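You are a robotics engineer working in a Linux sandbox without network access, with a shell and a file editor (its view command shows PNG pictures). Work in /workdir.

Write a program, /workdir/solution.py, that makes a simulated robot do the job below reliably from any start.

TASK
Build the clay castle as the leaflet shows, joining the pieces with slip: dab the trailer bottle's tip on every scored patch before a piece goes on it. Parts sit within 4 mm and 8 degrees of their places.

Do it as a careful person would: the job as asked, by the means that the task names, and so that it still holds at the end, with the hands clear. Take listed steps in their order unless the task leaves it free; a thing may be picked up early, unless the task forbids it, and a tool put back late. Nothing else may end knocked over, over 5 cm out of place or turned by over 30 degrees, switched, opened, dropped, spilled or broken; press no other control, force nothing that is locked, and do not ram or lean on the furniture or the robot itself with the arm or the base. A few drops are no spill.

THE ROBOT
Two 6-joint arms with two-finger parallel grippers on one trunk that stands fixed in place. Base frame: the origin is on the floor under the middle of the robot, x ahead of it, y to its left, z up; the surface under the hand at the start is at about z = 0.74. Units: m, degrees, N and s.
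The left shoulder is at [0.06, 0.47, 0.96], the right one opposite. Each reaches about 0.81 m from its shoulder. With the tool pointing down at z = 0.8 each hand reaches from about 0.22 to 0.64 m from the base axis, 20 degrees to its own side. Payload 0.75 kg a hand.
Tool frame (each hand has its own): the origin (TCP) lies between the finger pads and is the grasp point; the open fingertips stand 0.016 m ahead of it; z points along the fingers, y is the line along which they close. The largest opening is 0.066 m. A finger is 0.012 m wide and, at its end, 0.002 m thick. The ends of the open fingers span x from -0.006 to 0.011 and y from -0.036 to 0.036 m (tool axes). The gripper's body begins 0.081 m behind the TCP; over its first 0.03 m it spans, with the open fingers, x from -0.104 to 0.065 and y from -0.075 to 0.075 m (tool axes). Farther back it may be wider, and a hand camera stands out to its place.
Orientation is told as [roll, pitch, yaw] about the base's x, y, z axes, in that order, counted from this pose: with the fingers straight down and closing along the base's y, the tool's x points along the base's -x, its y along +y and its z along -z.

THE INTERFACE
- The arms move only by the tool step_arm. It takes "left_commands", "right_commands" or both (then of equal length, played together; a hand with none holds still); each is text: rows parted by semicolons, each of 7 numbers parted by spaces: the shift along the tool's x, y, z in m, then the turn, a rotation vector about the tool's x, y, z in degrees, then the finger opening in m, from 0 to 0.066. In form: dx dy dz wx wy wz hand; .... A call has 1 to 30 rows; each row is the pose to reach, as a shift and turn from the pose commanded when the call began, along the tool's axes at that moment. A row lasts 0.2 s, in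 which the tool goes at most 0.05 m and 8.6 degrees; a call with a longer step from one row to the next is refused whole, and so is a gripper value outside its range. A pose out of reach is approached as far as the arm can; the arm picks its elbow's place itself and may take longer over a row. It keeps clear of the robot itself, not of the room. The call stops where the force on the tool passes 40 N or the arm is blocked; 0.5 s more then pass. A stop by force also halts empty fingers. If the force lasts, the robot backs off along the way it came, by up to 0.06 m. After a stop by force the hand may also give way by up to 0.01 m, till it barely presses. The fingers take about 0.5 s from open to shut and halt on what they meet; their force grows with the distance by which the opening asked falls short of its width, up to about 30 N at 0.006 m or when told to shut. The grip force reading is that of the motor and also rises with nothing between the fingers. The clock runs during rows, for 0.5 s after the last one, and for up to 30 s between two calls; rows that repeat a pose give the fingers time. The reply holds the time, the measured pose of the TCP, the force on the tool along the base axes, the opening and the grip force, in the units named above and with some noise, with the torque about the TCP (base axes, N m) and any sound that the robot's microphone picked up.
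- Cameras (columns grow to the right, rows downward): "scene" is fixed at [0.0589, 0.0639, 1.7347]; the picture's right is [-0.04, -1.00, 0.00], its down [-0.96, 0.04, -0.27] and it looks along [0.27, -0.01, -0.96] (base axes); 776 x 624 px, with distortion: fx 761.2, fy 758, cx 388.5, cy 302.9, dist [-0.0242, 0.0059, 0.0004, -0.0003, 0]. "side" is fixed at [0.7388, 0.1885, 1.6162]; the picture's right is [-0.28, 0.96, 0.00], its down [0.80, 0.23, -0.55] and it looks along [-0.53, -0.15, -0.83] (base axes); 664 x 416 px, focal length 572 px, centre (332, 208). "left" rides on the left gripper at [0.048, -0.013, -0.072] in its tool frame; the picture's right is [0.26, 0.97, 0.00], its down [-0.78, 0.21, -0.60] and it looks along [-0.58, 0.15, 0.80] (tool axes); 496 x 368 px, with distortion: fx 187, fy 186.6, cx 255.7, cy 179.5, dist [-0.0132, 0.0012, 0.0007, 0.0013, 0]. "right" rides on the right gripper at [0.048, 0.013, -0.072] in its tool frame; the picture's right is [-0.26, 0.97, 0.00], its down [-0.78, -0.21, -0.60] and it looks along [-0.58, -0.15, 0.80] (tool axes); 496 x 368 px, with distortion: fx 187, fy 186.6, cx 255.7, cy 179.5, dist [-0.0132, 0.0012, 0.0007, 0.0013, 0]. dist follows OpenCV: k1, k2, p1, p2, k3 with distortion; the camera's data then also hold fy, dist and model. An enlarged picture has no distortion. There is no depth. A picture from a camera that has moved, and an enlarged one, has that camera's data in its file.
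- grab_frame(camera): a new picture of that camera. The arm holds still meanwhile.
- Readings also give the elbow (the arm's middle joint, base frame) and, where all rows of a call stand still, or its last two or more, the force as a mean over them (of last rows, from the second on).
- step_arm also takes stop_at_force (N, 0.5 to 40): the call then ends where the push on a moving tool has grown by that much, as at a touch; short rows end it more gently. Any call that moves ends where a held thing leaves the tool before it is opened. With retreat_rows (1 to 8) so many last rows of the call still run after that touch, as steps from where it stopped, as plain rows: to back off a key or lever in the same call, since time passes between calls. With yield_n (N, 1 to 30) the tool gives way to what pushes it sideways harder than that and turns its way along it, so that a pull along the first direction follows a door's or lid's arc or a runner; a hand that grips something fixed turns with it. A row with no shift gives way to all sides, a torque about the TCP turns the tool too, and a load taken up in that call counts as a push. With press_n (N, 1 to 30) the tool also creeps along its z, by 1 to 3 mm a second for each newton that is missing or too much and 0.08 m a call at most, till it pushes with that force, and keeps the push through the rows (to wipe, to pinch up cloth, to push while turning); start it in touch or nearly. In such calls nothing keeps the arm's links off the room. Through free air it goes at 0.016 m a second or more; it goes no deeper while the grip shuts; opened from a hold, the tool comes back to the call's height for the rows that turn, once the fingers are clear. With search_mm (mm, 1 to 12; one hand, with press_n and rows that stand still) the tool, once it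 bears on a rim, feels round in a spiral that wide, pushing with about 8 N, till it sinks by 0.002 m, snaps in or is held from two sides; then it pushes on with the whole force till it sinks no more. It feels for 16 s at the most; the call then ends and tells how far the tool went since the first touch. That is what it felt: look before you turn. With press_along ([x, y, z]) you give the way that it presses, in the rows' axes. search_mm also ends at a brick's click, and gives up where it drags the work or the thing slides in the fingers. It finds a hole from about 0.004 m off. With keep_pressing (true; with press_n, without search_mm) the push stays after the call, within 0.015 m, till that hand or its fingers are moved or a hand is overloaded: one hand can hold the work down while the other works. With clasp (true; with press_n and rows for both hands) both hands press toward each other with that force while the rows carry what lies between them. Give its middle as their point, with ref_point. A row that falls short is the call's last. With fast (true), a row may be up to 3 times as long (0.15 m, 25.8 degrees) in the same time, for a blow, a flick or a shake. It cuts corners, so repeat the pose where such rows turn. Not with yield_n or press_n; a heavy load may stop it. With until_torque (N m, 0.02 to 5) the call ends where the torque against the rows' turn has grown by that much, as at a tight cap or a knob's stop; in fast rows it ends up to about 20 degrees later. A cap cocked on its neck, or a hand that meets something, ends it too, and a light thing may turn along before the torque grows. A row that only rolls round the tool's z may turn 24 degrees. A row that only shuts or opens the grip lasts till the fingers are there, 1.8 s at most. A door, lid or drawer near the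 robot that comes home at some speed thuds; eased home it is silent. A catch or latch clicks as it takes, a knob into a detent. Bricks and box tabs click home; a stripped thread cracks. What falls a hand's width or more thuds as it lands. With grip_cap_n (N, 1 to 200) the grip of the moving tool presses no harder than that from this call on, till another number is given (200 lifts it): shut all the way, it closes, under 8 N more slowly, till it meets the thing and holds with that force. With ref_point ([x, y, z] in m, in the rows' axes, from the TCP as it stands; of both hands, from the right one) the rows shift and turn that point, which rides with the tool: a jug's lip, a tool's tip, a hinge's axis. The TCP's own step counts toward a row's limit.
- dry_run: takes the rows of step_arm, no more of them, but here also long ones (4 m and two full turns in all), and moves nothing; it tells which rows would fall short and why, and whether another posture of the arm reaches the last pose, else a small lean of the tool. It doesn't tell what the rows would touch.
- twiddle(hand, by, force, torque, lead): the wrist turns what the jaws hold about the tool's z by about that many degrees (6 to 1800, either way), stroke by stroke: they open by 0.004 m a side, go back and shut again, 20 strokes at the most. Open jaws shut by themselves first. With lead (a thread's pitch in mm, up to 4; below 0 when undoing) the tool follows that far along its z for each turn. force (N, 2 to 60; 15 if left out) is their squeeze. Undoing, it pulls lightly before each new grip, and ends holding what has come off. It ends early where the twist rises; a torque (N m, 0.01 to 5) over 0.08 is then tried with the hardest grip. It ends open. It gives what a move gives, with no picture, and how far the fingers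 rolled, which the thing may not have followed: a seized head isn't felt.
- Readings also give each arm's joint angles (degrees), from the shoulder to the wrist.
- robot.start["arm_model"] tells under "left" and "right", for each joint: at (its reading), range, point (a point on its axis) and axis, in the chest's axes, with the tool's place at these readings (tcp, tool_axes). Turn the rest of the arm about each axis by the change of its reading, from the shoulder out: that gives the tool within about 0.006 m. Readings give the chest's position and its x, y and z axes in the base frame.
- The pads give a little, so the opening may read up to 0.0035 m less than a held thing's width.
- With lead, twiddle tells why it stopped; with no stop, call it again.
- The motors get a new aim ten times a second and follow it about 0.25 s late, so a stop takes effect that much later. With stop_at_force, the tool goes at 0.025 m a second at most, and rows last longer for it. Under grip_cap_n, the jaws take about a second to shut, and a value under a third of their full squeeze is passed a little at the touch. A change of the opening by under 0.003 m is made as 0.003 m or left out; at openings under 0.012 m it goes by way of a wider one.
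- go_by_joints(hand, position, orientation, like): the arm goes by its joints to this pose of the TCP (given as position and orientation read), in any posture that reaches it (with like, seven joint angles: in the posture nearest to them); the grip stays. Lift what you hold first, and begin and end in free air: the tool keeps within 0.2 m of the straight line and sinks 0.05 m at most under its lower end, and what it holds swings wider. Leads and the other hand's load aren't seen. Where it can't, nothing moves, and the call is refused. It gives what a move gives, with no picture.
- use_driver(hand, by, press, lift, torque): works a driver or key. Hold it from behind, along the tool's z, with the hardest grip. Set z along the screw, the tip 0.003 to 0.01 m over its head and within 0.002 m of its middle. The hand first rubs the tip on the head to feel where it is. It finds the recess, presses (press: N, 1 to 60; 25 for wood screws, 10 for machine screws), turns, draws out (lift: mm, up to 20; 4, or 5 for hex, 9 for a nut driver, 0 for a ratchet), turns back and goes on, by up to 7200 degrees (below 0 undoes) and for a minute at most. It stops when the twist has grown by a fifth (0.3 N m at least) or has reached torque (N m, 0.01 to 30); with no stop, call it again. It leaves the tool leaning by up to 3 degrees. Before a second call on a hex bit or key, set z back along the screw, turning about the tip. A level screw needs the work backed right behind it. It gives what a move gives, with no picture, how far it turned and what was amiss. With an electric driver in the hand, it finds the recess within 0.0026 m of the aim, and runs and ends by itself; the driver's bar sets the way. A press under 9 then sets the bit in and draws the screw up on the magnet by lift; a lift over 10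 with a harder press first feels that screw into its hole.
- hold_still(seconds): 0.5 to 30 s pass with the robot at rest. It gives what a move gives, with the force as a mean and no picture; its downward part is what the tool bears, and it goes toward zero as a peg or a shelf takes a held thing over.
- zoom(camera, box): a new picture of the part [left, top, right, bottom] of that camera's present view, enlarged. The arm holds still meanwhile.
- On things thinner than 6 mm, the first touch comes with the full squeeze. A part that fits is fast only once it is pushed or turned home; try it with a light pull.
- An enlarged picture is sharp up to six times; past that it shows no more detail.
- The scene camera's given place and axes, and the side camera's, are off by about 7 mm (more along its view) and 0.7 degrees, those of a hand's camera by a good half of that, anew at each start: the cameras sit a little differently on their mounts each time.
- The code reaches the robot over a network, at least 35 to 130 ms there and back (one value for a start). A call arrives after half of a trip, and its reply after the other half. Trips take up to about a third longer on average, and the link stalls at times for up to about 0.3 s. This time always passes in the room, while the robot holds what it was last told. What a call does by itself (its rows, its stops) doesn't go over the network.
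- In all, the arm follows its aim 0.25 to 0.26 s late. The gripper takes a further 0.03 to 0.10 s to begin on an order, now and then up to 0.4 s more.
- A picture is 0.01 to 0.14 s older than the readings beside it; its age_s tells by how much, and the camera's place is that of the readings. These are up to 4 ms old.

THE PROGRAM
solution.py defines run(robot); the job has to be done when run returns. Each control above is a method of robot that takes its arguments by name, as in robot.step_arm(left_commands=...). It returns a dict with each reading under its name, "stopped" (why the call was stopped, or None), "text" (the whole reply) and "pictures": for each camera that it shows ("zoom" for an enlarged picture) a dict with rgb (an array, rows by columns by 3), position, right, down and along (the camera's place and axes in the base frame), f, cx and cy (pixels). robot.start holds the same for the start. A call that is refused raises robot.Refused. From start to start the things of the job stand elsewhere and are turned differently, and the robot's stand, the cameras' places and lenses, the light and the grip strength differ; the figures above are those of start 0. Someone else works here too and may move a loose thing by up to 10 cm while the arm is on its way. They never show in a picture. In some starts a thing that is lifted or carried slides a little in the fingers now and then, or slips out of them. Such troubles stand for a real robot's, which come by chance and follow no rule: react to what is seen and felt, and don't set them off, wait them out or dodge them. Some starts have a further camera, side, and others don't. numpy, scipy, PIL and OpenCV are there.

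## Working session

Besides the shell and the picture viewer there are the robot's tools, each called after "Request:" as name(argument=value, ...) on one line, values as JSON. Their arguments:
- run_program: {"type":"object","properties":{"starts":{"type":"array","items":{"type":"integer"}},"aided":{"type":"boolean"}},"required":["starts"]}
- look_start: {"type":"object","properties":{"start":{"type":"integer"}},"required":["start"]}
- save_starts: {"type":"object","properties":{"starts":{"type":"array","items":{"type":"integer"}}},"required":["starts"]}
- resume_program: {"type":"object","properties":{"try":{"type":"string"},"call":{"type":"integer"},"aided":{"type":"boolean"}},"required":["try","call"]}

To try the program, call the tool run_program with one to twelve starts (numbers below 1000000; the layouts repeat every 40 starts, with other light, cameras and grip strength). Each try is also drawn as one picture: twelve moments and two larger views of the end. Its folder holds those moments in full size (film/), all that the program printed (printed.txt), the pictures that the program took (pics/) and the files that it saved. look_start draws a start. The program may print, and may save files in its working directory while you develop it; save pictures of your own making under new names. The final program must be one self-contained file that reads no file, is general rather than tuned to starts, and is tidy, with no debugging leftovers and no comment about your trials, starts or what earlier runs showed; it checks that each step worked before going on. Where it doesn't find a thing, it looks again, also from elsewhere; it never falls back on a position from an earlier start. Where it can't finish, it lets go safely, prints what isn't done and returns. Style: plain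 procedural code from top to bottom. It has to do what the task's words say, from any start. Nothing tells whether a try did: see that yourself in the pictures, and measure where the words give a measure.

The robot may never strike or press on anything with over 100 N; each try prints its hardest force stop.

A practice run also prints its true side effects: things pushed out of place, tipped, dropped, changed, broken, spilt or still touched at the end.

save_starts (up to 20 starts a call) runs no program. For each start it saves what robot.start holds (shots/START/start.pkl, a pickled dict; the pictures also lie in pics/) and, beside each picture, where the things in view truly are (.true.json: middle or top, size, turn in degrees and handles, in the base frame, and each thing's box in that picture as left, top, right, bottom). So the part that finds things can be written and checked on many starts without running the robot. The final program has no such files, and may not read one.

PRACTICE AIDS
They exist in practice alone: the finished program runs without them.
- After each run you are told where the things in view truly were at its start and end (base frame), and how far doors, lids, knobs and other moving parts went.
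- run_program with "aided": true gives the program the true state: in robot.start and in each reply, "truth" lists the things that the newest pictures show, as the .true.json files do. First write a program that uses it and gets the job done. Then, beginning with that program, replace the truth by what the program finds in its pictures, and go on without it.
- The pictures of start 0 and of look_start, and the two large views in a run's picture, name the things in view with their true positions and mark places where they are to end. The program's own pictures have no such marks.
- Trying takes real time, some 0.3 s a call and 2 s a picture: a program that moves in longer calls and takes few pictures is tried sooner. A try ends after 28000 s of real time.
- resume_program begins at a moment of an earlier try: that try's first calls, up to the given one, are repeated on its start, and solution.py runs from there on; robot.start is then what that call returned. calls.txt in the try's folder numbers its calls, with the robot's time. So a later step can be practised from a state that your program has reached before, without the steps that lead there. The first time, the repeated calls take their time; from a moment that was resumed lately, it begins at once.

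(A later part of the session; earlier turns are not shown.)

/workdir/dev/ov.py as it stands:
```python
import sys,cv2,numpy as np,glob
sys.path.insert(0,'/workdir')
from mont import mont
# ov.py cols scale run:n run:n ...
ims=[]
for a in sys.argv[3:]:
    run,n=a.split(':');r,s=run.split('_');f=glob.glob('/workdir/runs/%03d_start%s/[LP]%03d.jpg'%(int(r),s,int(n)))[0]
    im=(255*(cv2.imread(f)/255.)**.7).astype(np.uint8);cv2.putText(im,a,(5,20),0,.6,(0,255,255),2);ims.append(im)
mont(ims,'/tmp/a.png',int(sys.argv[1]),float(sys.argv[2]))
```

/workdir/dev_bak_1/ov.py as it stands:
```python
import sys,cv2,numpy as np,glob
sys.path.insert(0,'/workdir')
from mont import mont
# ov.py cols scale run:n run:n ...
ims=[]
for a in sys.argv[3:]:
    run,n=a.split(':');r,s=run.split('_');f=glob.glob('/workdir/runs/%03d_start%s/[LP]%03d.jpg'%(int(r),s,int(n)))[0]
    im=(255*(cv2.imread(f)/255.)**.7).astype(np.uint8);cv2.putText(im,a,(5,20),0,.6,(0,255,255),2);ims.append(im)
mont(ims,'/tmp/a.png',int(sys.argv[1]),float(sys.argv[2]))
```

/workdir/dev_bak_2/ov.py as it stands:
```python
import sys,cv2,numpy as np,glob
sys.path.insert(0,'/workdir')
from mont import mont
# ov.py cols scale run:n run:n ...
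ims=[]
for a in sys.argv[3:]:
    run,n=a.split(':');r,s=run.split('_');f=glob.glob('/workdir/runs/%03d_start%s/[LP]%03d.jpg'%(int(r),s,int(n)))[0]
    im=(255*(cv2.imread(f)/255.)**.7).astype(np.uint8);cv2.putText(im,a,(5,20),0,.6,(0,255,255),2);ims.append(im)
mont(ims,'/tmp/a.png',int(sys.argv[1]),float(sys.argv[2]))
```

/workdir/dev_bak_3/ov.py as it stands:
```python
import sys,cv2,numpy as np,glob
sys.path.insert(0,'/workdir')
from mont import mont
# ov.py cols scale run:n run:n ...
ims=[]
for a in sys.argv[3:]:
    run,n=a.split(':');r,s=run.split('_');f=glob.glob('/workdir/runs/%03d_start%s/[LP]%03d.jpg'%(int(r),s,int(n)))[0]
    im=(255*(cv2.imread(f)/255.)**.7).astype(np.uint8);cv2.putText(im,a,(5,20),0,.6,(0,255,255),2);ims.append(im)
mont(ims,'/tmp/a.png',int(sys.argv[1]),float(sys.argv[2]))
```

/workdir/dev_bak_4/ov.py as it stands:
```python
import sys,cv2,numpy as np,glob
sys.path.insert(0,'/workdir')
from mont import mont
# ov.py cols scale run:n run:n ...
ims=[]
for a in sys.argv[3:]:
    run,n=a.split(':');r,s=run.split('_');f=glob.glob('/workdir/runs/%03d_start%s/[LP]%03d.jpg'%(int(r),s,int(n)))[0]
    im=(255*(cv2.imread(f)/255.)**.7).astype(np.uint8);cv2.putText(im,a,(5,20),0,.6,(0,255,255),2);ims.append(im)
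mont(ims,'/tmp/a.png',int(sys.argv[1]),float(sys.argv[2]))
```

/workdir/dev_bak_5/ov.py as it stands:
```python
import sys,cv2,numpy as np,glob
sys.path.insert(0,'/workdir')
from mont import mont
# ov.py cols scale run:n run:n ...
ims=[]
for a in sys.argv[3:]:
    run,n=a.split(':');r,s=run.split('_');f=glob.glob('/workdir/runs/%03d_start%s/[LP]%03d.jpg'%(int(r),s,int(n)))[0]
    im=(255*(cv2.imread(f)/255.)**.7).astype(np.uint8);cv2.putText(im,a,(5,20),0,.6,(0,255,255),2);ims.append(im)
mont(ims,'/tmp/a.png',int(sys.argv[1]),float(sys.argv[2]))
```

Request:
run_program(starts=[72,139,88,108,109,100,80,105,107,111], aided=true)

```text
start 72: the program ran to its end; ended at 803 s after 401 calls; force stops 0; side effects: none; picture: runs/040_start72/film.png
truly, at the start (base frame, m): castle floor middle [0.514, -0.026, 0.753], turned -176.0 degrees; gate wall middle [0.473, 0.12, 0.776], turned -90.0 degrees; window wall middle [0.545, 0.105, 0.776], turned -90.0 degrees; short wall middle [0.369, 0.126, 0.776], turned -161.0 degrees; round tower middle [0.521, 0.258, 0.783], turned 164.0 degrees; cone roof middle [0.377, -0.178, 0.769], turned -74.0 degrees; short wall middle [0.634, 0.193, 0.757], turned 97.0 degrees; round tower middle [0.416, 0.222, 0.783], turned -92.0 degrees; cone roof middle [0.497, -0.155, 0.769], turned 162.0 degrees; battlement roof middle [0.525, -0.248, 0.758], turned -90.0 degrees; square turret middle [0.377, 0.018, 0.762], turned -23.0 degrees; pyramid spire middle [0.421, -0.328, 0.765], turned -115.0 degrees; clay pieces board middle [0.465, -0.07, 0.744], turned -90.0 degrees; slip trailer bottle middle [0.495, -0.355, 0.829], turned -90.0 degrees; trailer stand middle [0.495, -0.355, 0.786], turned -90.0 degrees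; castle leaflet middle [0.722, -0.09, 0.873], turned -90.0 degrees
truly, at the end (base frame, m): castle floor middle [0.553, 0.107, 0.753], turned -91.0 degrees; gate wall middle [0.456, 0.079, 0.776], turned -135.0 degrees; window wall middle [0.581, 0.107, 0.786], turned -92.0 degrees; short wall middle [0.369, 0.126, 0.776], turned -161.0 degrees; round tower middle [0.521, 0.258, 0.783], turned 164.0 degrees; cone roof middle [0.377, -0.178, 0.769], turned -74.0 degrees; short wall middle [0.55, 0.147, 0.786], turned 1.0 degrees; round tower middle [0.416, 0.222, 0.783], turned -92.0 degrees; cone roof middle [0.497, -0.155, 0.769], turned 162.0 degrees; battlement roof middle [0.525, -0.248, 0.758], turned -90.0 degrees; square turret middle [0.377, 0.018, 0.762], turned -23.0 degrees; pyramid spire middle [0.421, -0.328, 0.765], turned -115.0 degrees; slip trailer bottle middle [0.496, -0.358, 0.829], turned -90.0 degrees; trailer stand middle [0.494, -0.357, 0.786], turned -91.0 degrees; castle leaflet middle [0.722, -0.09, 0.873], turned -90.0 degrees; clay pieces board middle [0.465, -0.07, 0.744], turned -90.0 degrees
430 s: the right arm cannot reach there
548 s: the floor is not where the right hand expected it
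618 s: the short wall is not where it seemed to lie
672 s: the short wall is not where it seemed to lie
700 s: the short wall is not where the right hand expected it
776 s: the short wall is not where it seemed to lie
803 s: the short wall is not where the right hand expected it

start 139: the program ran to its end; ended at 1271 s after 656 calls; force stops 0; side effects: castle tower1 on the floor; picture: runs/040_start139/film.png
truly, at the start (base frame, m): castle floor middle [0.517, -0.136, 0.753], turned -93.0 degrees; gate wall middle [0.473, 0.07, 0.776], turned -90.0 degrees; window wall middle [0.545, 0.055, 0.776], turned -90.0 degrees; short wall middle [0.609, -0.001, 0.769], turned -178.0 degrees; round tower middle [0.412, 0.101, 0.783], turned -37.0 degrees; cone roof middle [0.409, -0.342, 0.769], turned 107.0 degrees; short wall middle [0.35, 0.013, 0.776], turned -98.0 degrees; round tower middle [0.615, 0.19, 0.768], turned -26.0 degrees; cone roof middle [0.36, -0.409, 0.769], turned -105.0 degrees; battlement roof middle [0.509, -0.305, 0.758], turned -90.0 degrees; square turret middle [0.364, 0.237, 0.754], turned 164.0 degrees; pyramid spire middle [0.381, -0.094, 0.765], turned -155.0 degrees; slip trailer bottle middle [0.495, -0.405, 0.829], turned -90.0 degrees; trailer stand middle [0.495, -0.405, 0.786], turned -90.0 degrees; clay pieces board middle [0.465, -0.12, 0.744], turned -90.0 degrees; wire scoring tool middle [0.625, 0.159, 0.746], turned -86.0 degrees
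truly, at the end (base frame, m): castle floor middle [0.515, -0.137, 0.753], turned -93.0 degrees; gate wall middle [0.498, -0.135, 0.786], turned -93.0 degrees; window wall middle [0.543, -0.139, 0.786], turned -93.0 degrees; short wall middle [0.521, -0.1, 0.786], turned 176.0 degrees; round tower middle [0.524, -0.07, 0.794], turned -142.0 degrees; cone roof middle [0.409, -0.342, 0.769], turned 107.0 degrees; short wall middle [0.519, -0.174, 0.786], turned -4.0 degrees; round tower middle [0.332, 0.278, 0.018], turned 112.0 degrees; cone roof middle [0.36, -0.409, 0.769], turned -105.0 degrees; battlement roof middle [0.521, -0.137, 0.823], turned 87.0 degrees; square turret middle [0.523, -0.137, 0.837], turned 177.0 degrees; pyramid spire middle [0.523, -0.137, 0.869], turned -93.0 degrees; wire scoring tool middle [0.625, 0.159, 0.746], turned -86.0 degrees; clay pieces board middle [0.465, -0.12, 0.744], turned -90.0 degrees; slip trailer bottle middle [0.491, -0.409, 0.829], turned -99.0 degrees; wooden spoon middle [0.661, 0.3, 0.747], turned -88.0 degrees
128 s: the short wall is not where it seemed to lie
255 s: the right hand lost its hold
810 s: the turret cannot be set down there as it is held
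1122 s: the right hand lost its hold
1163 s: the tower is not where it seemed to lie
1221 s: the tower is not where it seemed to lie
1271 s: the tower is not where it seemed to lie

start 88: the program ran to its end; ended at 1203 s after 696 calls; force stops 0; side effects: none; picture: runs/040_start88/film.png
truly, at the start (base frame, m): castle floor middle [0.518, -0.052, 0.753], turned -90.0 degrees; gate wall middle [0.472, 0.138, 0.776], turned -90.0 degrees; window wall middle [0.544, 0.123, 0.776], turned -90.0 degrees; short wall middle [0.419, 0.2, 0.776], turned 86.0 degrees; round tower middle [0.626, 0.246, 0.768], turned 59.0 degrees; cone roof middle [0.405, -0.188, 0.769], turned -90.0 degrees; short wall middle [0.408, 0.048, 0.776], turned 40.0 degrees; round tower middle [0.471, 0.218, 0.783], turned -13.0 degrees; cone roof middle [0.406, -0.268, 0.769], turned -90.0 degrees; battlement roof middle [0.544, -0.242, 0.758], turned -70.0 degrees; square turret middle [0.367, -0.32, 0.762], turned 96.0 degrees; pyramid spire middle [0.376, -0.052, 0.765], turned 135.0 degrees; clay pieces board middle [0.465, -0.052, 0.744], turned -90.0 degrees; slip trailer bottle middle [0.496, -0.337, 0.829], turned -90.0 degrees; trailer stand middle [0.496, -0.337, 0.786], turned -90.0 degrees
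truly, at the end (base frame, m): castle floor middle [0.515, -0.054, 0.753], turned -89.0 degrees; gate wall middle [0.498, -0.054, 0.786], turned 91.0 degrees; window wall middle [0.545, -0.052, 0.786], turned -89.0 degrees; short wall middle [0.522, -0.09, 0.786], turned 0.0 degrees; round tower middle [0.522, -0.121, 0.794], turned -51.0 degrees; cone roof middle [0.52, 0.014, 0.85], turned -76.0 degrees; short wall middle [0.52, -0.015, 0.786], turned 3.0 degrees; round tower middle [0.521, 0.014, 0.794], turned -145.0 degrees; cone roof middle [0.521, -0.122, 0.85], turned 76.0 degrees; battlement roof middle [0.521, -0.054, 0.824], turned 90.0 degrees; square turret middle [0.52, -0.054, 0.839], turned 1.0 degrees; pyramid spire middle [0.522, -0.054, 0.87], turned -179.0 degrees; slip trailer bottle middle [0.494, -0.337, 0.829], turned -90.0 degrees; trailer stand middle [0.494, -0.337, 0.786], turned -90.0 degrees; black engobe brush middle [0.618, 0.65, 0.746], turned -88.0 degrees
272 s: the window wall cannot be set down there as it is held
966 s: the right hand has no free way

start 108: the program ran to its end; ended at 1196 s after 628 calls; force stops 0; side effects: scoring tool was pushed out of place; picture: runs/040_start108/film.png
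truly, at the start (base frame, m): castle floor middle [0.418, -0.02, 0.753], turned -90.0 degrees; gate wall middle [0.373, 0.17, 0.776], turned -90.0 degrees; window wall middle [0.445, 0.155, 0.776], turned -90.0 degrees; short wall middle [0.268, -0.022, 0.776], turned -11.0 degrees; round tower middle [0.526, 0.287, 0.768], turned -120.0 degrees; cone roof middle [0.353, -0.166, 0.769], turned 65.0 degrees; short wall middle [0.359, 0.356, 0.744], turned -169.0 degrees; round tower middle [0.319, 0.178, 0.783], turned 107.0 degrees; cone roof middle [0.287, -0.23, 0.769], turned 86.0 degrees; battlement roof middle [0.46, -0.198, 0.758], turned 111.0 degrees; square turret middle [0.279, 0.1, 0.762], turned -56.0 degrees; pyramid spire middle [0.28, -0.071, 0.765], turned -157.0 degrees; clay pieces board middle [0.365, -0.02, 0.744], turned -90.0 degrees; slip trailer bottle middle [0.395, -0.305, 0.829], turned -90.0 degrees; wire scoring tool middle [0.518, 0.259, 0.746], turned -86.0 degrees; castle leaflet middle [0.622, -0.04, 0.873], turned -90.0 degrees
truly, at the end (base frame, m): castle floor middle [0.413, -0.019, 0.753], turned -90.0 degrees; gate wall middle [0.398, -0.019, 0.786], turned 90.0 degrees; window wall middle [0.443, -0.02, 0.787], turned -89.0 degrees; short wall middle [0.421, 0.018, 0.786], turned 0.0 degrees; round tower middle [0.42, -0.086, 0.793], turned 70.0 degrees; cone roof middle [0.418, 0.05, 0.85], turned -9.0 degrees; short wall middle [0.421, -0.057, 0.786], turned 1.0 degrees; round tower middle [0.418, 0.05, 0.794], turned -31.0 degrees; cone roof middle [0.42, -0.087, 0.849], turned 146.0 degrees; battlement roof middle [0.42, -0.02, 0.824], turned -90.0 degrees; square turret middle [0.421, -0.021, 0.838], turned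 -90.0 degrees; pyramid spire middle [0.422, -0.02, 0.869], turned 90.0 degrees; slip trailer bottle middle [0.383, -0.31, 0.829], turned -93.0 degrees; black engobe brush middle [0.518, 0.7, 0.746], turned -88.0 degrees; slip brush middle [0.515, 0.47, 0.746], turned -86.0 degrees; trailer stand middle [0.385, -0.31, 0.786], turned -88.0 degrees
261 s: the left hand lost its hold

start 109: the program ran to its end; ended at 1131 s after 622 calls; force stops 0; side effects: none; picture: runs/040_start109/film.png
truly, at the start (base frame, m): castle floor middle [0.472, -0.054, 0.753], turned -89.0 degrees; gate wall middle [0.423, 0.135, 0.776], turned -89.0 degrees; window wall middle [0.495, 0.121, 0.776], turned -89.0 degrees; short wall middle [0.347, 0.266, 0.776], turned -136.0 degrees; round tower middle [0.573, 0.244, 0.768], turned -104.0 degrees; cone roof middle [0.333, -0.264, 0.769], turned -71.0 degrees; short wall middle [0.339, -0.072, 0.776], turned -69.0 degrees; round tower middle [0.413, 0.269, 0.783], turned 163.0 degrees; cone roof middle [0.347, -0.358, 0.769], turned 67.0 degrees; battlement roof middle [0.453, -0.218, 0.758], turned 150.0 degrees; square turret middle [0.481, 0.219, 0.762], turned -175.0 degrees; pyramid spire middle [0.337, -0.136, 0.765], turned -84.0 degrees; slip trailer bottle middle [0.453, -0.339, 0.829], turned -89.0 degrees; clay pieces board middle [0.418, -0.055, 0.744], turned -89.0 degrees; trailer stand middle [0.453, -0.339, 0.786], turned -89.0 degrees; castle leaflet middle [0.672, -0.09, 0.873], turned -90.0 degrees
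truly, at the end (base frame, m): castle floor middle [0.467, -0.054, 0.753], turned -89.0 degrees; gate wall middle [0.452, -0.055, 0.786], turned -89.0 degrees; window wall middle [0.497, -0.054, 0.786], turned -88.0 degrees; short wall middle [0.474, -0.091, 0.786], turned -180.0 degrees; round tower middle [0.472, 0.014, 0.793], turned -113.0 degrees; cone roof middle [0.474, 0.015, 0.85], turned 153.0 degrees; short wall middle [0.473, -0.016, 0.786], turned 180.0 degrees; round tower middle [0.475, -0.119, 0.793], turned 176.0 degrees; cone roof middle [0.475, -0.119, 0.849], turned 21.0 degrees; battlement roof middle [0.473, -0.055, 0.824], turned -89.0 degrees; square turret middle [0.474, -0.055, 0.838], turned 1.0 degrees; pyramid spire middle [0.473, -0.054, 0.869], turned 1.0 degrees; slip trailer bottle middle [0.451, -0.341, 0.829], turned -91.0 degrees; black engobe brush middle [0.568, 0.65, 0.746], turned -88.0 degrees; trailer stand middle [0.453, -0.34, 0.786], turned -89.0 degrees; slip brush middle [0.568, 0.42, 0.746], turned -93.0 degrees
truly, parts that move: right table drawer slides from 0 (shut) to 320 (open) mm: 0 at the start, 0 to 0 on the way, 0 at the end

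start 100: the program ran to its end; ended at 1193 s after 662 calls; force stops 0; side effects: none; picture: runs/040_start100/film.png
truly, at the start (base frame, m): castle floor middle [0.445, -0.156, 0.753], turned 92.0 degrees; gate wall middle [0.423, 0.07, 0.776], turned -90.0 degrees; window wall middle [0.495, 0.055, 0.776], turned -90.0 degrees; short wall middle [0.322, 0.112, 0.776], turned 14.0 degrees; round tower middle [0.573, 0.205, 0.768], turned 102.0 degrees; cone roof middle [0.33, -0.251, 0.769], turned -20.0 degrees; short wall middle [0.304, 0.15, 0.776], turned -122.0 degrees; round tower middle [0.373, 0.197, 0.783], turned 121.0 degrees; cone roof middle [0.309, -0.413, 0.769], turned -99.0 degrees; battlement roof middle [0.461, -0.319, 0.758], turned -12.0 degrees; square turret middle [0.348, 0.03, 0.762], turned 155.0 degrees; pyramid spire middle [0.304, -0.168, 0.765], turned -18.0 degrees; slip trailer bottle middle [0.445, -0.405, 0.829], turned -90.0 degrees; trailer stand middle [0.445, -0.405, 0.786], turned -90.0 degrees; clay pieces board middle [0.415, -0.12, 0.744], turned -90.0 degrees; castle leaflet middle [0.672, -0.14, 0.873], turned -90.0 degrees
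truly, at the end (base frame, m): castle floor middle [0.437, -0.158, 0.753], turned 95.0 degrees; gate wall middle [0.455, -0.156, 0.786], turned -85.0 degrees; window wall middle [0.41, -0.159, 0.786], turned -86.0 degrees; short wall middle [0.434, -0.195, 0.786], turned -176.0 degrees; round tower middle [0.426, -0.092, 0.793], turned -28.0 degrees; cone roof middle [0.435, -0.227, 0.849], turned -106.0 degrees; short wall middle [0.429, -0.12, 0.786], turned -179.0 degrees; round tower middle [0.436, -0.226, 0.793], turned 153.0 degrees; cone roof middle [0.426, -0.091, 0.849], turned -64.0 degrees; battlement roof middle [0.432, -0.159, 0.823], turned 95.0 degrees; square turret middle [0.431, -0.159, 0.838], turned 93.0 degrees; pyramid spire middle [0.431, -0.159, 0.869], turned 5.0 degrees; slip trailer bottle middle [0.441, -0.408, 0.829], turned -75.0 degrees; trailer stand middle [0.441, -0.407, 0.786], turned -89.0 degrees; black engobe brush middle [0.568, 0.6, 0.746], turned -88.0 degrees; slip brush middle [0.568, 0.37, 0.746], turned -93.0 degrees
972 s: the left hand lost its hold

start 80: the program ran to its end; ended at 84 s after 35 calls; force stops 0; side effects: none; picture: runs/040_start80/film.png
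truly, at the start (base frame, m): castle floor middle [0.365, 0.041, 0.753], turned 0.0 degrees; gate wall middle [0.323, 0.17, 0.776], turned -90.0 degrees; window wall middle [0.395, 0.155, 0.776], turned -90.0 degrees; short wall middle [0.362, 0.317, 0.767], turned 2.0 degrees; round tower middle [0.368, 0.259, 0.783], turned -143.0 degrees; cone roof middle [0.278, -0.085, 0.769], turned -125.0 degrees; short wall middle [0.423, 0.227, 0.776], turned 91.0 degrees; round tower middle [0.29, 0.304, 0.783], turned 139.0 degrees; cone roof middle [0.256, -0.302, 0.769], turned 139.0 degrees; battlement roof middle [0.356, -0.194, 0.758], turned 7.0 degrees; square turret middle [0.221, 0.057, 0.762], turned -169.0 degrees; pyramid spire middle [0.209, -0.015, 0.765], turned -13.0 degrees; wooden spoon middle [0.512, 0.4, 0.747], turned -89.0 degrees; slip brush middle [0.468, 0.47, 0.746], turned -93.0 degrees; slip trailer bottle middle [0.345, -0.305, 0.829], turned -90.0 degrees; wire scoring tool middle [0.473, 0.259, 0.746], turned -86.0 degrees
truly, at the end (base frame, m): castle floor middle [0.365, 0.041, 0.753], turned 0.0 degrees; gate wall middle [0.323, 0.17, 0.776], turned -90.0 degrees; window wall middle [0.395, 0.155, 0.776], turned -90.0 degrees; short wall middle [0.362, 0.317, 0.767], turned 2.0 degrees; round tower middle [0.368, 0.259, 0.783], turned -143.0 degrees; cone roof middle [0.278, -0.085, 0.769], turned -125.0 degrees; short wall middle [0.423, 0.227, 0.776], turned 91.0 degrees; round tower middle [0.29, 0.304, 0.783], turned 139.0 degrees; cone roof middle [0.256, -0.302, 0.769], turned 139.0 degrees; battlement roof middle [0.356, -0.194, 0.758], turned 7.0 degrees; square turret middle [0.221, 0.057, 0.762], turned -169.0 degrees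; pyramid spire middle [0.209, -0.015, 0.765], turned -13.0 degrees; clay pieces board middle [0.315, -0.02, 0.744], turned -90.0 degrees; slip trailer bottle middle [0.345, -0.305, 0.829], turned -90.0 degrees; trailer stand middle [0.345, -0.305, 0.786], turned -90.0 degrees; black engobe brush middle [0.468, 0.7, 0.746], turned -88.0 degrees
  return _methods._mean(a, axis=axis, dtype=dtype,
  ret = um.true_divide(
                             ^^^^^^^^^^^^^^^^^^^^^^^^^^^^^^^^^^
  File "solution.py", line 2469, in best_fit
    r = _best_fit(*a, **k)
  File "solution.py", line 1222, in best_fit
    for thing, T in zip(movers, best[2]):
                                ~~~~^^^
IndexError: tuple index out of range

start 105: the program ran to its end; ended at 485 s after 268 calls; force stops 0; side effects: castle side1 is still touched; castle side1 does not stay where it was left; picture: runs/040_start105/film.png
truly, at the start (base frame, m): castle floor middle [0.493, -0.026, 0.753], turned 100.0 degrees; gate wall middle [0.423, 0.17, 0.776], turned -90.0 degrees; window wall middle [0.495, 0.155, 0.776], turned -90.0 degrees; short wall middle [0.383, 0.04, 0.776], turned 78.0 degrees; round tower middle [0.494, 0.245, 0.783], turned -56.0 degrees; cone roof middle [0.385, -0.155, 0.769], turned -120.0 degrees; short wall middle [0.308, -0.014, 0.776], turned 132.0 degrees; round tower middle [0.333, 0.058, 0.783], turned 97.0 degrees; cone roof middle [0.312, -0.192, 0.769], turned 82.0 degrees; battlement roof middle [0.475, -0.198, 0.758], turned -90.0 degrees; square turret middle [0.323, 0.155, 0.762], turned -6.0 degrees; pyramid spire middle [0.38, 0.14, 0.765], turned 157.0 degrees; slip trailer bottle middle [0.445, -0.305, 0.829], turned -90.0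 degrees; clay pieces board middle [0.415, -0.02, 0.744], turned -90.0 degrees; trailer stand middle [0.445, -0.305, 0.786], turned -90.0 degrees; wire scoring tool middle [0.573, 0.259, 0.746], turned -86.0 degrees
truly, at the end (base frame, m): castle floor middle [0.483, -0.028, 0.753], turned 96.0 degrees; gate wall middle [0.423, 0.17, 0.776], turned -90.0 degrees; window wall middle [0.454, -0.031, 0.786], turned -84.0 degrees; short wall middle [0.481, -0.066, 0.786], turned 6.0 degrees; round tower middle [0.494, 0.245, 0.783], turned -56.0 degrees; cone roof middle [0.385, -0.155, 0.769], turned -120.0 degrees; short wall middle [0.473, 0.008, 0.792], turned -175.0 degrees; round tower middle [0.333, 0.058, 0.783], turned 97.0 degrees; cone roof middle [0.312, -0.192, 0.769], turned 82.0 degrees; battlement roof middle [0.475, -0.198, 0.758], turned -90.0 degrees; square turret middle [0.365, 0.238, 0.762], turned -8.0 degrees; pyramid spire middle [0.38, 0.14, 0.765], turned 157.0 degrees; clay pieces board middle [0.415, -0.02, 0.744], turned -90.0 degrees; castle leaflet middle [0.671, -0.071, 0.873], turned -90.0 degrees; wire scoring tool middle [0.573, 0.259, 0.746], turned -86.0 degrees; slip trailer bottle middle [0.444, -0.305, 0.829], turned -96.0 degrees
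truly, parts that move: right table drawer slides from 0 (shut) to 320 (open) mm: 0 at the start, 0 to 0 on the way, 0 at the end
74 s: the turret is not where the left hand expected it
303 s: the right arm cannot reach there
  r = _umath_linalg.det(a, signature=signature)
~~^^^^^^^^^^^^^^^^^^^^^^^^
    raise LinAlgError("SVD did not converge")
numpy.linalg.LinAlgError: SVD did not converge

start 107: the program ran to its end; ended at 1113 s after 590 calls; force stops 0; side effects: none; picture: runs/040_start107/film.png
truly, at the start (base frame, m): castle floor middle [0.469, 0.03, 0.753], turned -90.0 degrees; gate wall middle [0.423, 0.22, 0.776], turned -90.0 degrees; window wall middle [0.495, 0.205, 0.776], turned -90.0 degrees; short wall middle [0.303, 0.163, 0.776], turned 167.0 degrees; round tower middle [0.313, 0.259, 0.783], turned 137.0 degrees; cone roof middle [0.369, -0.277, 0.769], turned -70.0 degrees; short wall middle [0.393, -0.028, 0.776], turned 110.0 degrees; round tower middle [0.568, 0.237, 0.758], turned -88.0 degrees; cone roof middle [0.365, 0.072, 0.769], turned -162.0 degrees; battlement roof middle [0.44, -0.14, 0.758], turned -19.0 degrees; square turret middle [0.364, 0.389, 0.754], turned -12.0 degrees; pyramid spire middle [0.478, 0.288, 0.765], turned 161.0 degrees; slip trailer bottle middle [0.445, -0.255, 0.829], turned -90.0 degrees; trailer stand middle [0.445, -0.255, 0.786], turned -90.0 degrees; clay pieces board middle [0.415, 0.03, 0.744], turned -90.0 degrees; castle leaflet middle [0.672, 0.01, 0.873], turned -90.0 degrees
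truly, at the end (base frame, m): castle floor middle [0.468, 0.03, 0.753], turned -90.0 degrees; gate wall middle [0.453, 0.031, 0.786], turned 90.0 degrees; window wall middle [0.498, 0.03, 0.786], turned -90.0 degrees; short wall middle [0.474, -0.007, 0.786], turned 0.0 degrees; round tower middle [0.474, -0.038, 0.793], turned -26.0 degrees; cone roof middle [0.473, -0.037, 0.849], turned -27.0 degrees; short wall middle [0.475, 0.069, 0.786], turned 179.0 degrees; round tower middle [0.476, 0.098, 0.793], turned -142.0 degrees; cone roof middle [0.476, 0.098, 0.849], turned -101.0 degrees; battlement roof middle [0.475, 0.031, 0.823], turned 89.0 degrees; square turret middle [0.475, 0.031, 0.838], turned 179.0 degrees; pyramid spire middle [0.475, 0.03, 0.869], turned 179.0 degrees; slip brush middle [0.568, 0.52, 0.746], turned -93.0 degrees; slip trailer bottle middle [0.437, -0.258, 0.829], turned -94.0 degrees; black engobe brush middle [0.568, 0.75, 0.746], turned -88.0 degrees; trailer stand middle [0.438, -0.258, 0.786], turned -87.0 degrees
truly, parts that move: right table drawer slides from 0 (shut) to 320 (open) mm: 0 at the start, 0 to 0 on the way, 0 at the end
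167 s: the floor is not where the right hand expected it

start 111: the program ran to its end; ended at 1139 s after 608 calls; force stops 0; side effects: none; picture: runs/040_start111/film.png
truly, at the start (base frame, m): castle floor middle [0.468, -0.02, 0.753], turned -90.0 degrees; gate wall middle [0.423, 0.17, 0.776], turned -90.0 degrees; window wall middle [0.495, 0.155, 0.776], turned -90.0 degrees; short wall middle [0.308, 0.005, 0.776], turned 131.0 degrees; round tower middle [0.332, 0.302, 0.783], turned -28.0 degrees; cone roof middle [0.318, -0.151, 0.769], turned 0.0 degrees; short wall middle [0.365, 0.081, 0.776], turned -136.0 degrees; round tower middle [0.513, 0.278, 0.783], turned -152.0 degrees; cone roof middle [0.338, -0.282, 0.769], turned 5.0 degrees; battlement roof middle [0.475, -0.198, 0.758], turned -90.0 degrees; square turret middle [0.554, 0.212, 0.759], turned -102.0 degrees; pyramid spire middle [0.329, -0.075, 0.765], turned 56.0 degrees; slip trailer bottle middle [0.445, -0.305, 0.829], turned -90.0 degrees; trailer stand middle [0.445, -0.305, 0.786], turned -90.0 degrees; clay pieces board middle [0.415, -0.02, 0.744], turned -90.0 degrees; wire scoring tool middle [0.573, 0.259, 0.746], turned -84.0 degrees
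truly, at the end (base frame, m): castle floor middle [0.465, -0.023, 0.753], turned -90.0 degrees; gate wall middle [0.448, -0.022, 0.786], turned 91.0 degrees; window wall middle [0.495, -0.022, 0.786], turned -89.0 degrees; short wall middle [0.471, -0.06, 0.786], turned -179.0 degrees; round tower middle [0.472, -0.09, 0.793], turned -76.0 degrees; cone roof middle [0.47, 0.047, 0.849], turned -1.0 degrees; short wall middle [0.471, 0.015, 0.786], turned 0.0 degrees; round tower middle [0.471, 0.047, 0.794], turned 42.0 degrees; cone roof middle [0.473, -0.09, 0.849], turned -9.0 degrees; battlement roof middle [0.471, -0.022, 0.824], turned 90.0 degrees; square turret middle [0.471, -0.022, 0.838], turned 180.0 degrees; pyramid spire middle [0.471, -0.021, 0.869], turned 0.0 degrees; slip trailer bottle middle [0.438, -0.309, 0.829], turned -98.0 degrees; trailer stand middle [0.439, -0.309, 0.786], turned -89.0 degrees; slip brush middle [0.568, 0.47, 0.746], turned -93.0 degrees
truly, parts that move: right table drawer slides from 0 (shut) to 320 (open) mm: 0 at the start, 0 to 0 on the way, 0 at the end
```

```bash
cd /workdir/runs; echo == 80; tail -22 040_start80/log.txt | cut -c1-170; echo == 105;  grep -n -B9 -A1 "cannot reach" 040_start105/log.txt | cut -c1-170; grep -B10 -A22 "^Traceback" 040_start105/log.txt | grep -v "\^\^\|~~" | cut -c1-170
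```

```text
== 80
  File "solution.py", line 2486, in look
    return _look(arm, focus, points, least, rivals, widest)
  File "solution.py", line 1288, in look
    quality, freedoms = best_fit(view, things, focus, freedoms_for, tries, arm.clay if doubtful else None,
                        ~~~~~~~~^^^^^^^^^^^^^^^^^^^^^^^^^^^^^^^^^^^^^^^^^^^^^^^^^^^^^^^^^^^^^^^^^^^^^^^^^^
                                 screens=[PLATFORM, WORLD.leaflet])
                                 ^^^^^^^^^^^^^^^^^^^^^^^^^^^^^^^^^^
  File "solution.py", line 2469, in best_fit
    r = _best_fit(*a, **k)
  File "solution.py", line 1222, in best_fit
    for thing, T in zip(movers, best[2]):
                                ~~~~^^^
IndexError: tuple index out of range
!!!!                              ^^^^^^^^^^^^^^^^^^^^^^^^^^^^^^^^^^
  File "solution.py", line 2469, in best_fit
    r = _best_fit(*a, **k)
  File "solution.py", line 1222, in best_fit
    for thing, T in zip(movers, best[2]):
                                ~~~~^^^
IndexError: tuple index out of range

[   84 c35 p18] END
== 105
124-[  294 c158 p59]   touch_down -> -0.4 0.0s
125-[  294 c159 p60] L48 r q0.54/0.94 0.1s tool[-0.2 0.2 -0.3][ 0.1 -0.1 0. ] held(91)[-4.3 -0.9 0.9][ 0.6 -3.7 -0.7] true-mine [-5.6  0.3  2.9]
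126-[  297 c160 p60]     settle touch miss [ 2.5 -1.3 1.7][ 0.1 -0.4 0.1] F [6.0, 4.2, 6.2]
127-[  297 c160 p60]   touch_down -> -0.8 0.0s
128-[  297 c161 p61] L49 r q0.63/0.65 0.3s tool[ 2.2 0.5 -0.3][0.1 0.2 0.2] held(112)[6.7 0.6 0.2][-0.6 6.9 0.9] true-mine [-2.   0.9  4.5]
129-[  301 c162 p61]     settle touch miss [ 1.4 -1.9 0. ][-0.3 0.1 -0.2] F [1.8, -0.4, 4.5]
130-[  303 c163 p61]     settle touch miss [0.9 0.4 1.9][0.1 0. 0.2] F [0.5, 0.1, 5.0]
131-[  303 c163 p61]   touch_down -> -2.8 0.0s
132-[  303 c164 p62] L50 r q0.54/0.90 0.1s tool[-0.  0.3 -0. ][ 0.1 -0.2 0.1] held(78)[-12.5  0.6 -2.4][ -0.5 -14.4  0.1] true-mine [-7.  -0.6  0.2]
133:!!!! 303 s: the right arm cannot reach there
134-[  303 c164 p62] recover 
[  470 c258 p93]     settle miss [-0.9 -0.7 3. ][-0.6 -0.1 -0.1] F [0.7, 0.6, 2.0]
[  470 c259 p94] L77 l q0.71 0.2s tool[-0.5 0.9 0.5][-0.1 0.1 -0.1] short wall(166,0.73,0.51)[ 1.3 -0.8 0. ][-2.2 -2.2 -0.8]
[  472 c260 p94]     settle miss [-0.5 -0.5 0.8][-0.2 0.2 -0.2] F [1.9, -0.5, 2.0]
[  473 c261 p94]     fingers 0.0 -> 9.5
[  474 c262 p94] join short wall
[  478 c264 p95] L78 l q0.80/0.73 0.1s tool[ 0.2 -0.2 -0.1][0. 0. 0.1] floor(260,0.75,0.64)[ 0.2 0.2 -0. ][ 0. -0. 0.] held(171)[ 1.5 -0.2 2.2][-0.1 0.1 -0.7] true-mine [
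[  481 c265 p95]     settle miss [ 0.9 -0.3 -0.2][-0.1 -0.2 0.1] F [0.1, -0.6, 1.9]
[  481 c266 p96] L79 l q0.84/0.95 0.1s tool[-0.4 0.1 -0.1][0.1 0. 0. ] held(175)[ 0.1 -0. -0.2][0.1 0.6 0.1] true-mine [-0.3 -0.3  0.6]
[  485 c267 p96]     settle miss [-0.3 0.1 -0.8][ 0.2 0. -0.1] F [-0.5, 1.7, 1.3]
[  485 c268 p97] L80 l q0.41/0.93 0.1s tool[ 0.2 -0.2 0.8][-0.1 0.1 -0.2] held(91)[-22.4  1.5 -3.5][ -1.3 -22.3  1.2] true-mine [-8.7 -1.6 -8.7]
Traceback (most recent call last):
  File "solution.py", line 2637, in run
    _run(robot)
  File "solution.py", line 2372, in run
    work()
  File "solution.py", line 2345, in work
    build_round([step for step in steps if step.joined is None])
  File "solution.py", line 2563, in build_round
    _build_round(steps)
  File "solution.py", line 2304, in build_round
    join(carry.arm, step)
  File "solution.py", line 2511, in outer
    r = inner(*a, **k)
  File "solution.py", line 2007, in join
    touch_down(arm, aim)
  File "solution.py", line 2511, in outer
    r = inner(*a, **k)
```

```bash
cd /workdir/runs; grep -v "^ \|^Trace\|^Index\|^$" 040_start80/log.txt | cut -c1-200 | tail -12; echo; sed -n 108,125p 040_start105/log.txt | cut -c1-190; cd ../dev; python3 ov.py 3 0.62 40_105:46 40_105:47 40_105:48 40_105:50 40_105:79 40_105:80
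```

```text
[   49 c18 p11] L3 l q1.03 0.2s tool[0.1 0.7 0. ][-0.1 -0.1 -0. ]
[   52 c20 p12] L4 l q1.06 0.2s tool[-1. -0.3 0.3][ 0.2 -0.  0. ]
[   60 c23 p12]     fingers 66.0 -> 66.0
[   60 c24 p13]   find_fingers -> True 0.1s
[   60 c25 p14] L5 r q1.07 0.2s tool[ 4.2 -31.1 -0.1][ 0.4 2.3 -0.8]
[   63 c27 p15] L6 r q0.98 0.2s tool[ 0.6 -1.1 0.4][ 0.1 -0.2 -0.1]
[   66 c29 p16] L7 r q1.04 0.2s tool[ 0.4 0.2 -0.4][ 0.  0.1 -0. ]
[   66 c29 p16] ROUND ['window wall', 'short wall', 'short wall', 'gate wall']
[   74 c32 p17] L8 l q0.74 0.1s tool[ 0.3 -0.1 0.6][ 0.1 -0.2 0.1] turret(128,0.76,0.63)[ 0.1 -0.1 -0. ][-0.  0. -0.4]
[   84 c35 p18] L9 r q 0.6s tool[-0.1 -0.1 0.1][ 0. -0. -0.] spire(145,0.98,0.90)[ 0.3 -0.4 0.1][ 0.3 -0.3 -0.2]
!!!!                              ^^^^^^^^^^^^^^^^^^^^^^^^^^^^^^^^^^
[   84 c35 p18] END

[  257 c142 p54]    seats true-mine  win 0.1 0.2
[  257 c142 p54] pick short wall right tilt 10 at [385.9  40.  748. ] cost 1.1
[  273 c145 p54]     settle miss [-1.9 -0.4 1.3][-0.1 0.  0. ] F [-1.8, -1.2, 1.9]
[  273 c146 p55] L43 r q0.89 0.2s tool[-0.1 -0.2 -0.2][-0.1 -0.3 -0.1] short wall(152,0.91,0.81)[-0. -0.3 -0. ][-0.  0. -0.3]
[  275 c147 p55]     settle miss [ 0.4 -0.8 0.4][-0.1 -0.1 -0.1] F [0.6, 0.8, 2.6]
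[  276 c148 p55]     fingers 0.0 -> 9.5
[  278 c149 p55] join short wall
[  282 c151 p56] L44 r q0.84/0.88 0.1s tool[-0.1 0.1 0. ][ 0.2 -0.1 0.1] floor(437,0.90,0.85)[ 0.2 -0.2 0. ][-0.  0. -0.1] held(152)[0.3 0.9 1.5][-1.4 -0.1 -1.5] true-mine [ 0.2 -0.6  2.5]
[  284 c152 p56]     settle miss [0.7 0.4 0.7][ 0. -0. -0.1] F [0.2, -0.7, 2.3]
[  284 c153 p57] L45 r q0.80/1.01 0.1s tool[ 0.2 -0.2 -0.1][-0. -0. -0.] held(152)[ 0.1 0.1 -0.8][-0.2 0.  0.6] true-mine [ 0.1 -0.3  1.1]
[  288 c154 p57]     settle miss [-0.4 -0.5 -0.3][ 0.2 -0.1 -0.2] F [1.3, 1.4, 2.2]
[  288 c155 p58] L46 r q0.54/1.00 0.2s tool[0.3 0.3 0. ][-0. 0. -0.] held(92)[-9.3 -2.1 0.7][ 2.3 -9. -0.9] true-mine [-5.3 -0.3  1.3]
[  291 c156 p58]     settle touch miss [ 3. -3.7 3. ][-0.2 -0.1 -0.3] F [-9.0, -10.2, 5.0]
[  291 c156 p58]   touch_down -> 0.5 0.0s
[  291 c157 p59] L47 r q0.63/0.77 0.2s tool[2.6 1.4 0.4][0.1 0.1 0.5] held(104)[5.1 1.7 0.8][-2.  5.2 -0.2] true-mine [-2.3  0.2  2.7]
[  294 c158 p59]     settle touch miss [ 3.4 -2.2 2.1][-0.2 -0.1 -0.3] F [2.6, 1.1, 6.2]
[  294 c158 p59]   touch_down -> -0.4 0.0s
[  294 c159 p60] L48 r q0.54/0.94 0.1s tool[-0.2 0.2 -0.3][ 0.1 -0.1 0. ] held(91)[-4.3 -0.9 0.9][ 0.6 -3.7 -0.7] true-mine [-5.6  0.3  2.9]
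```

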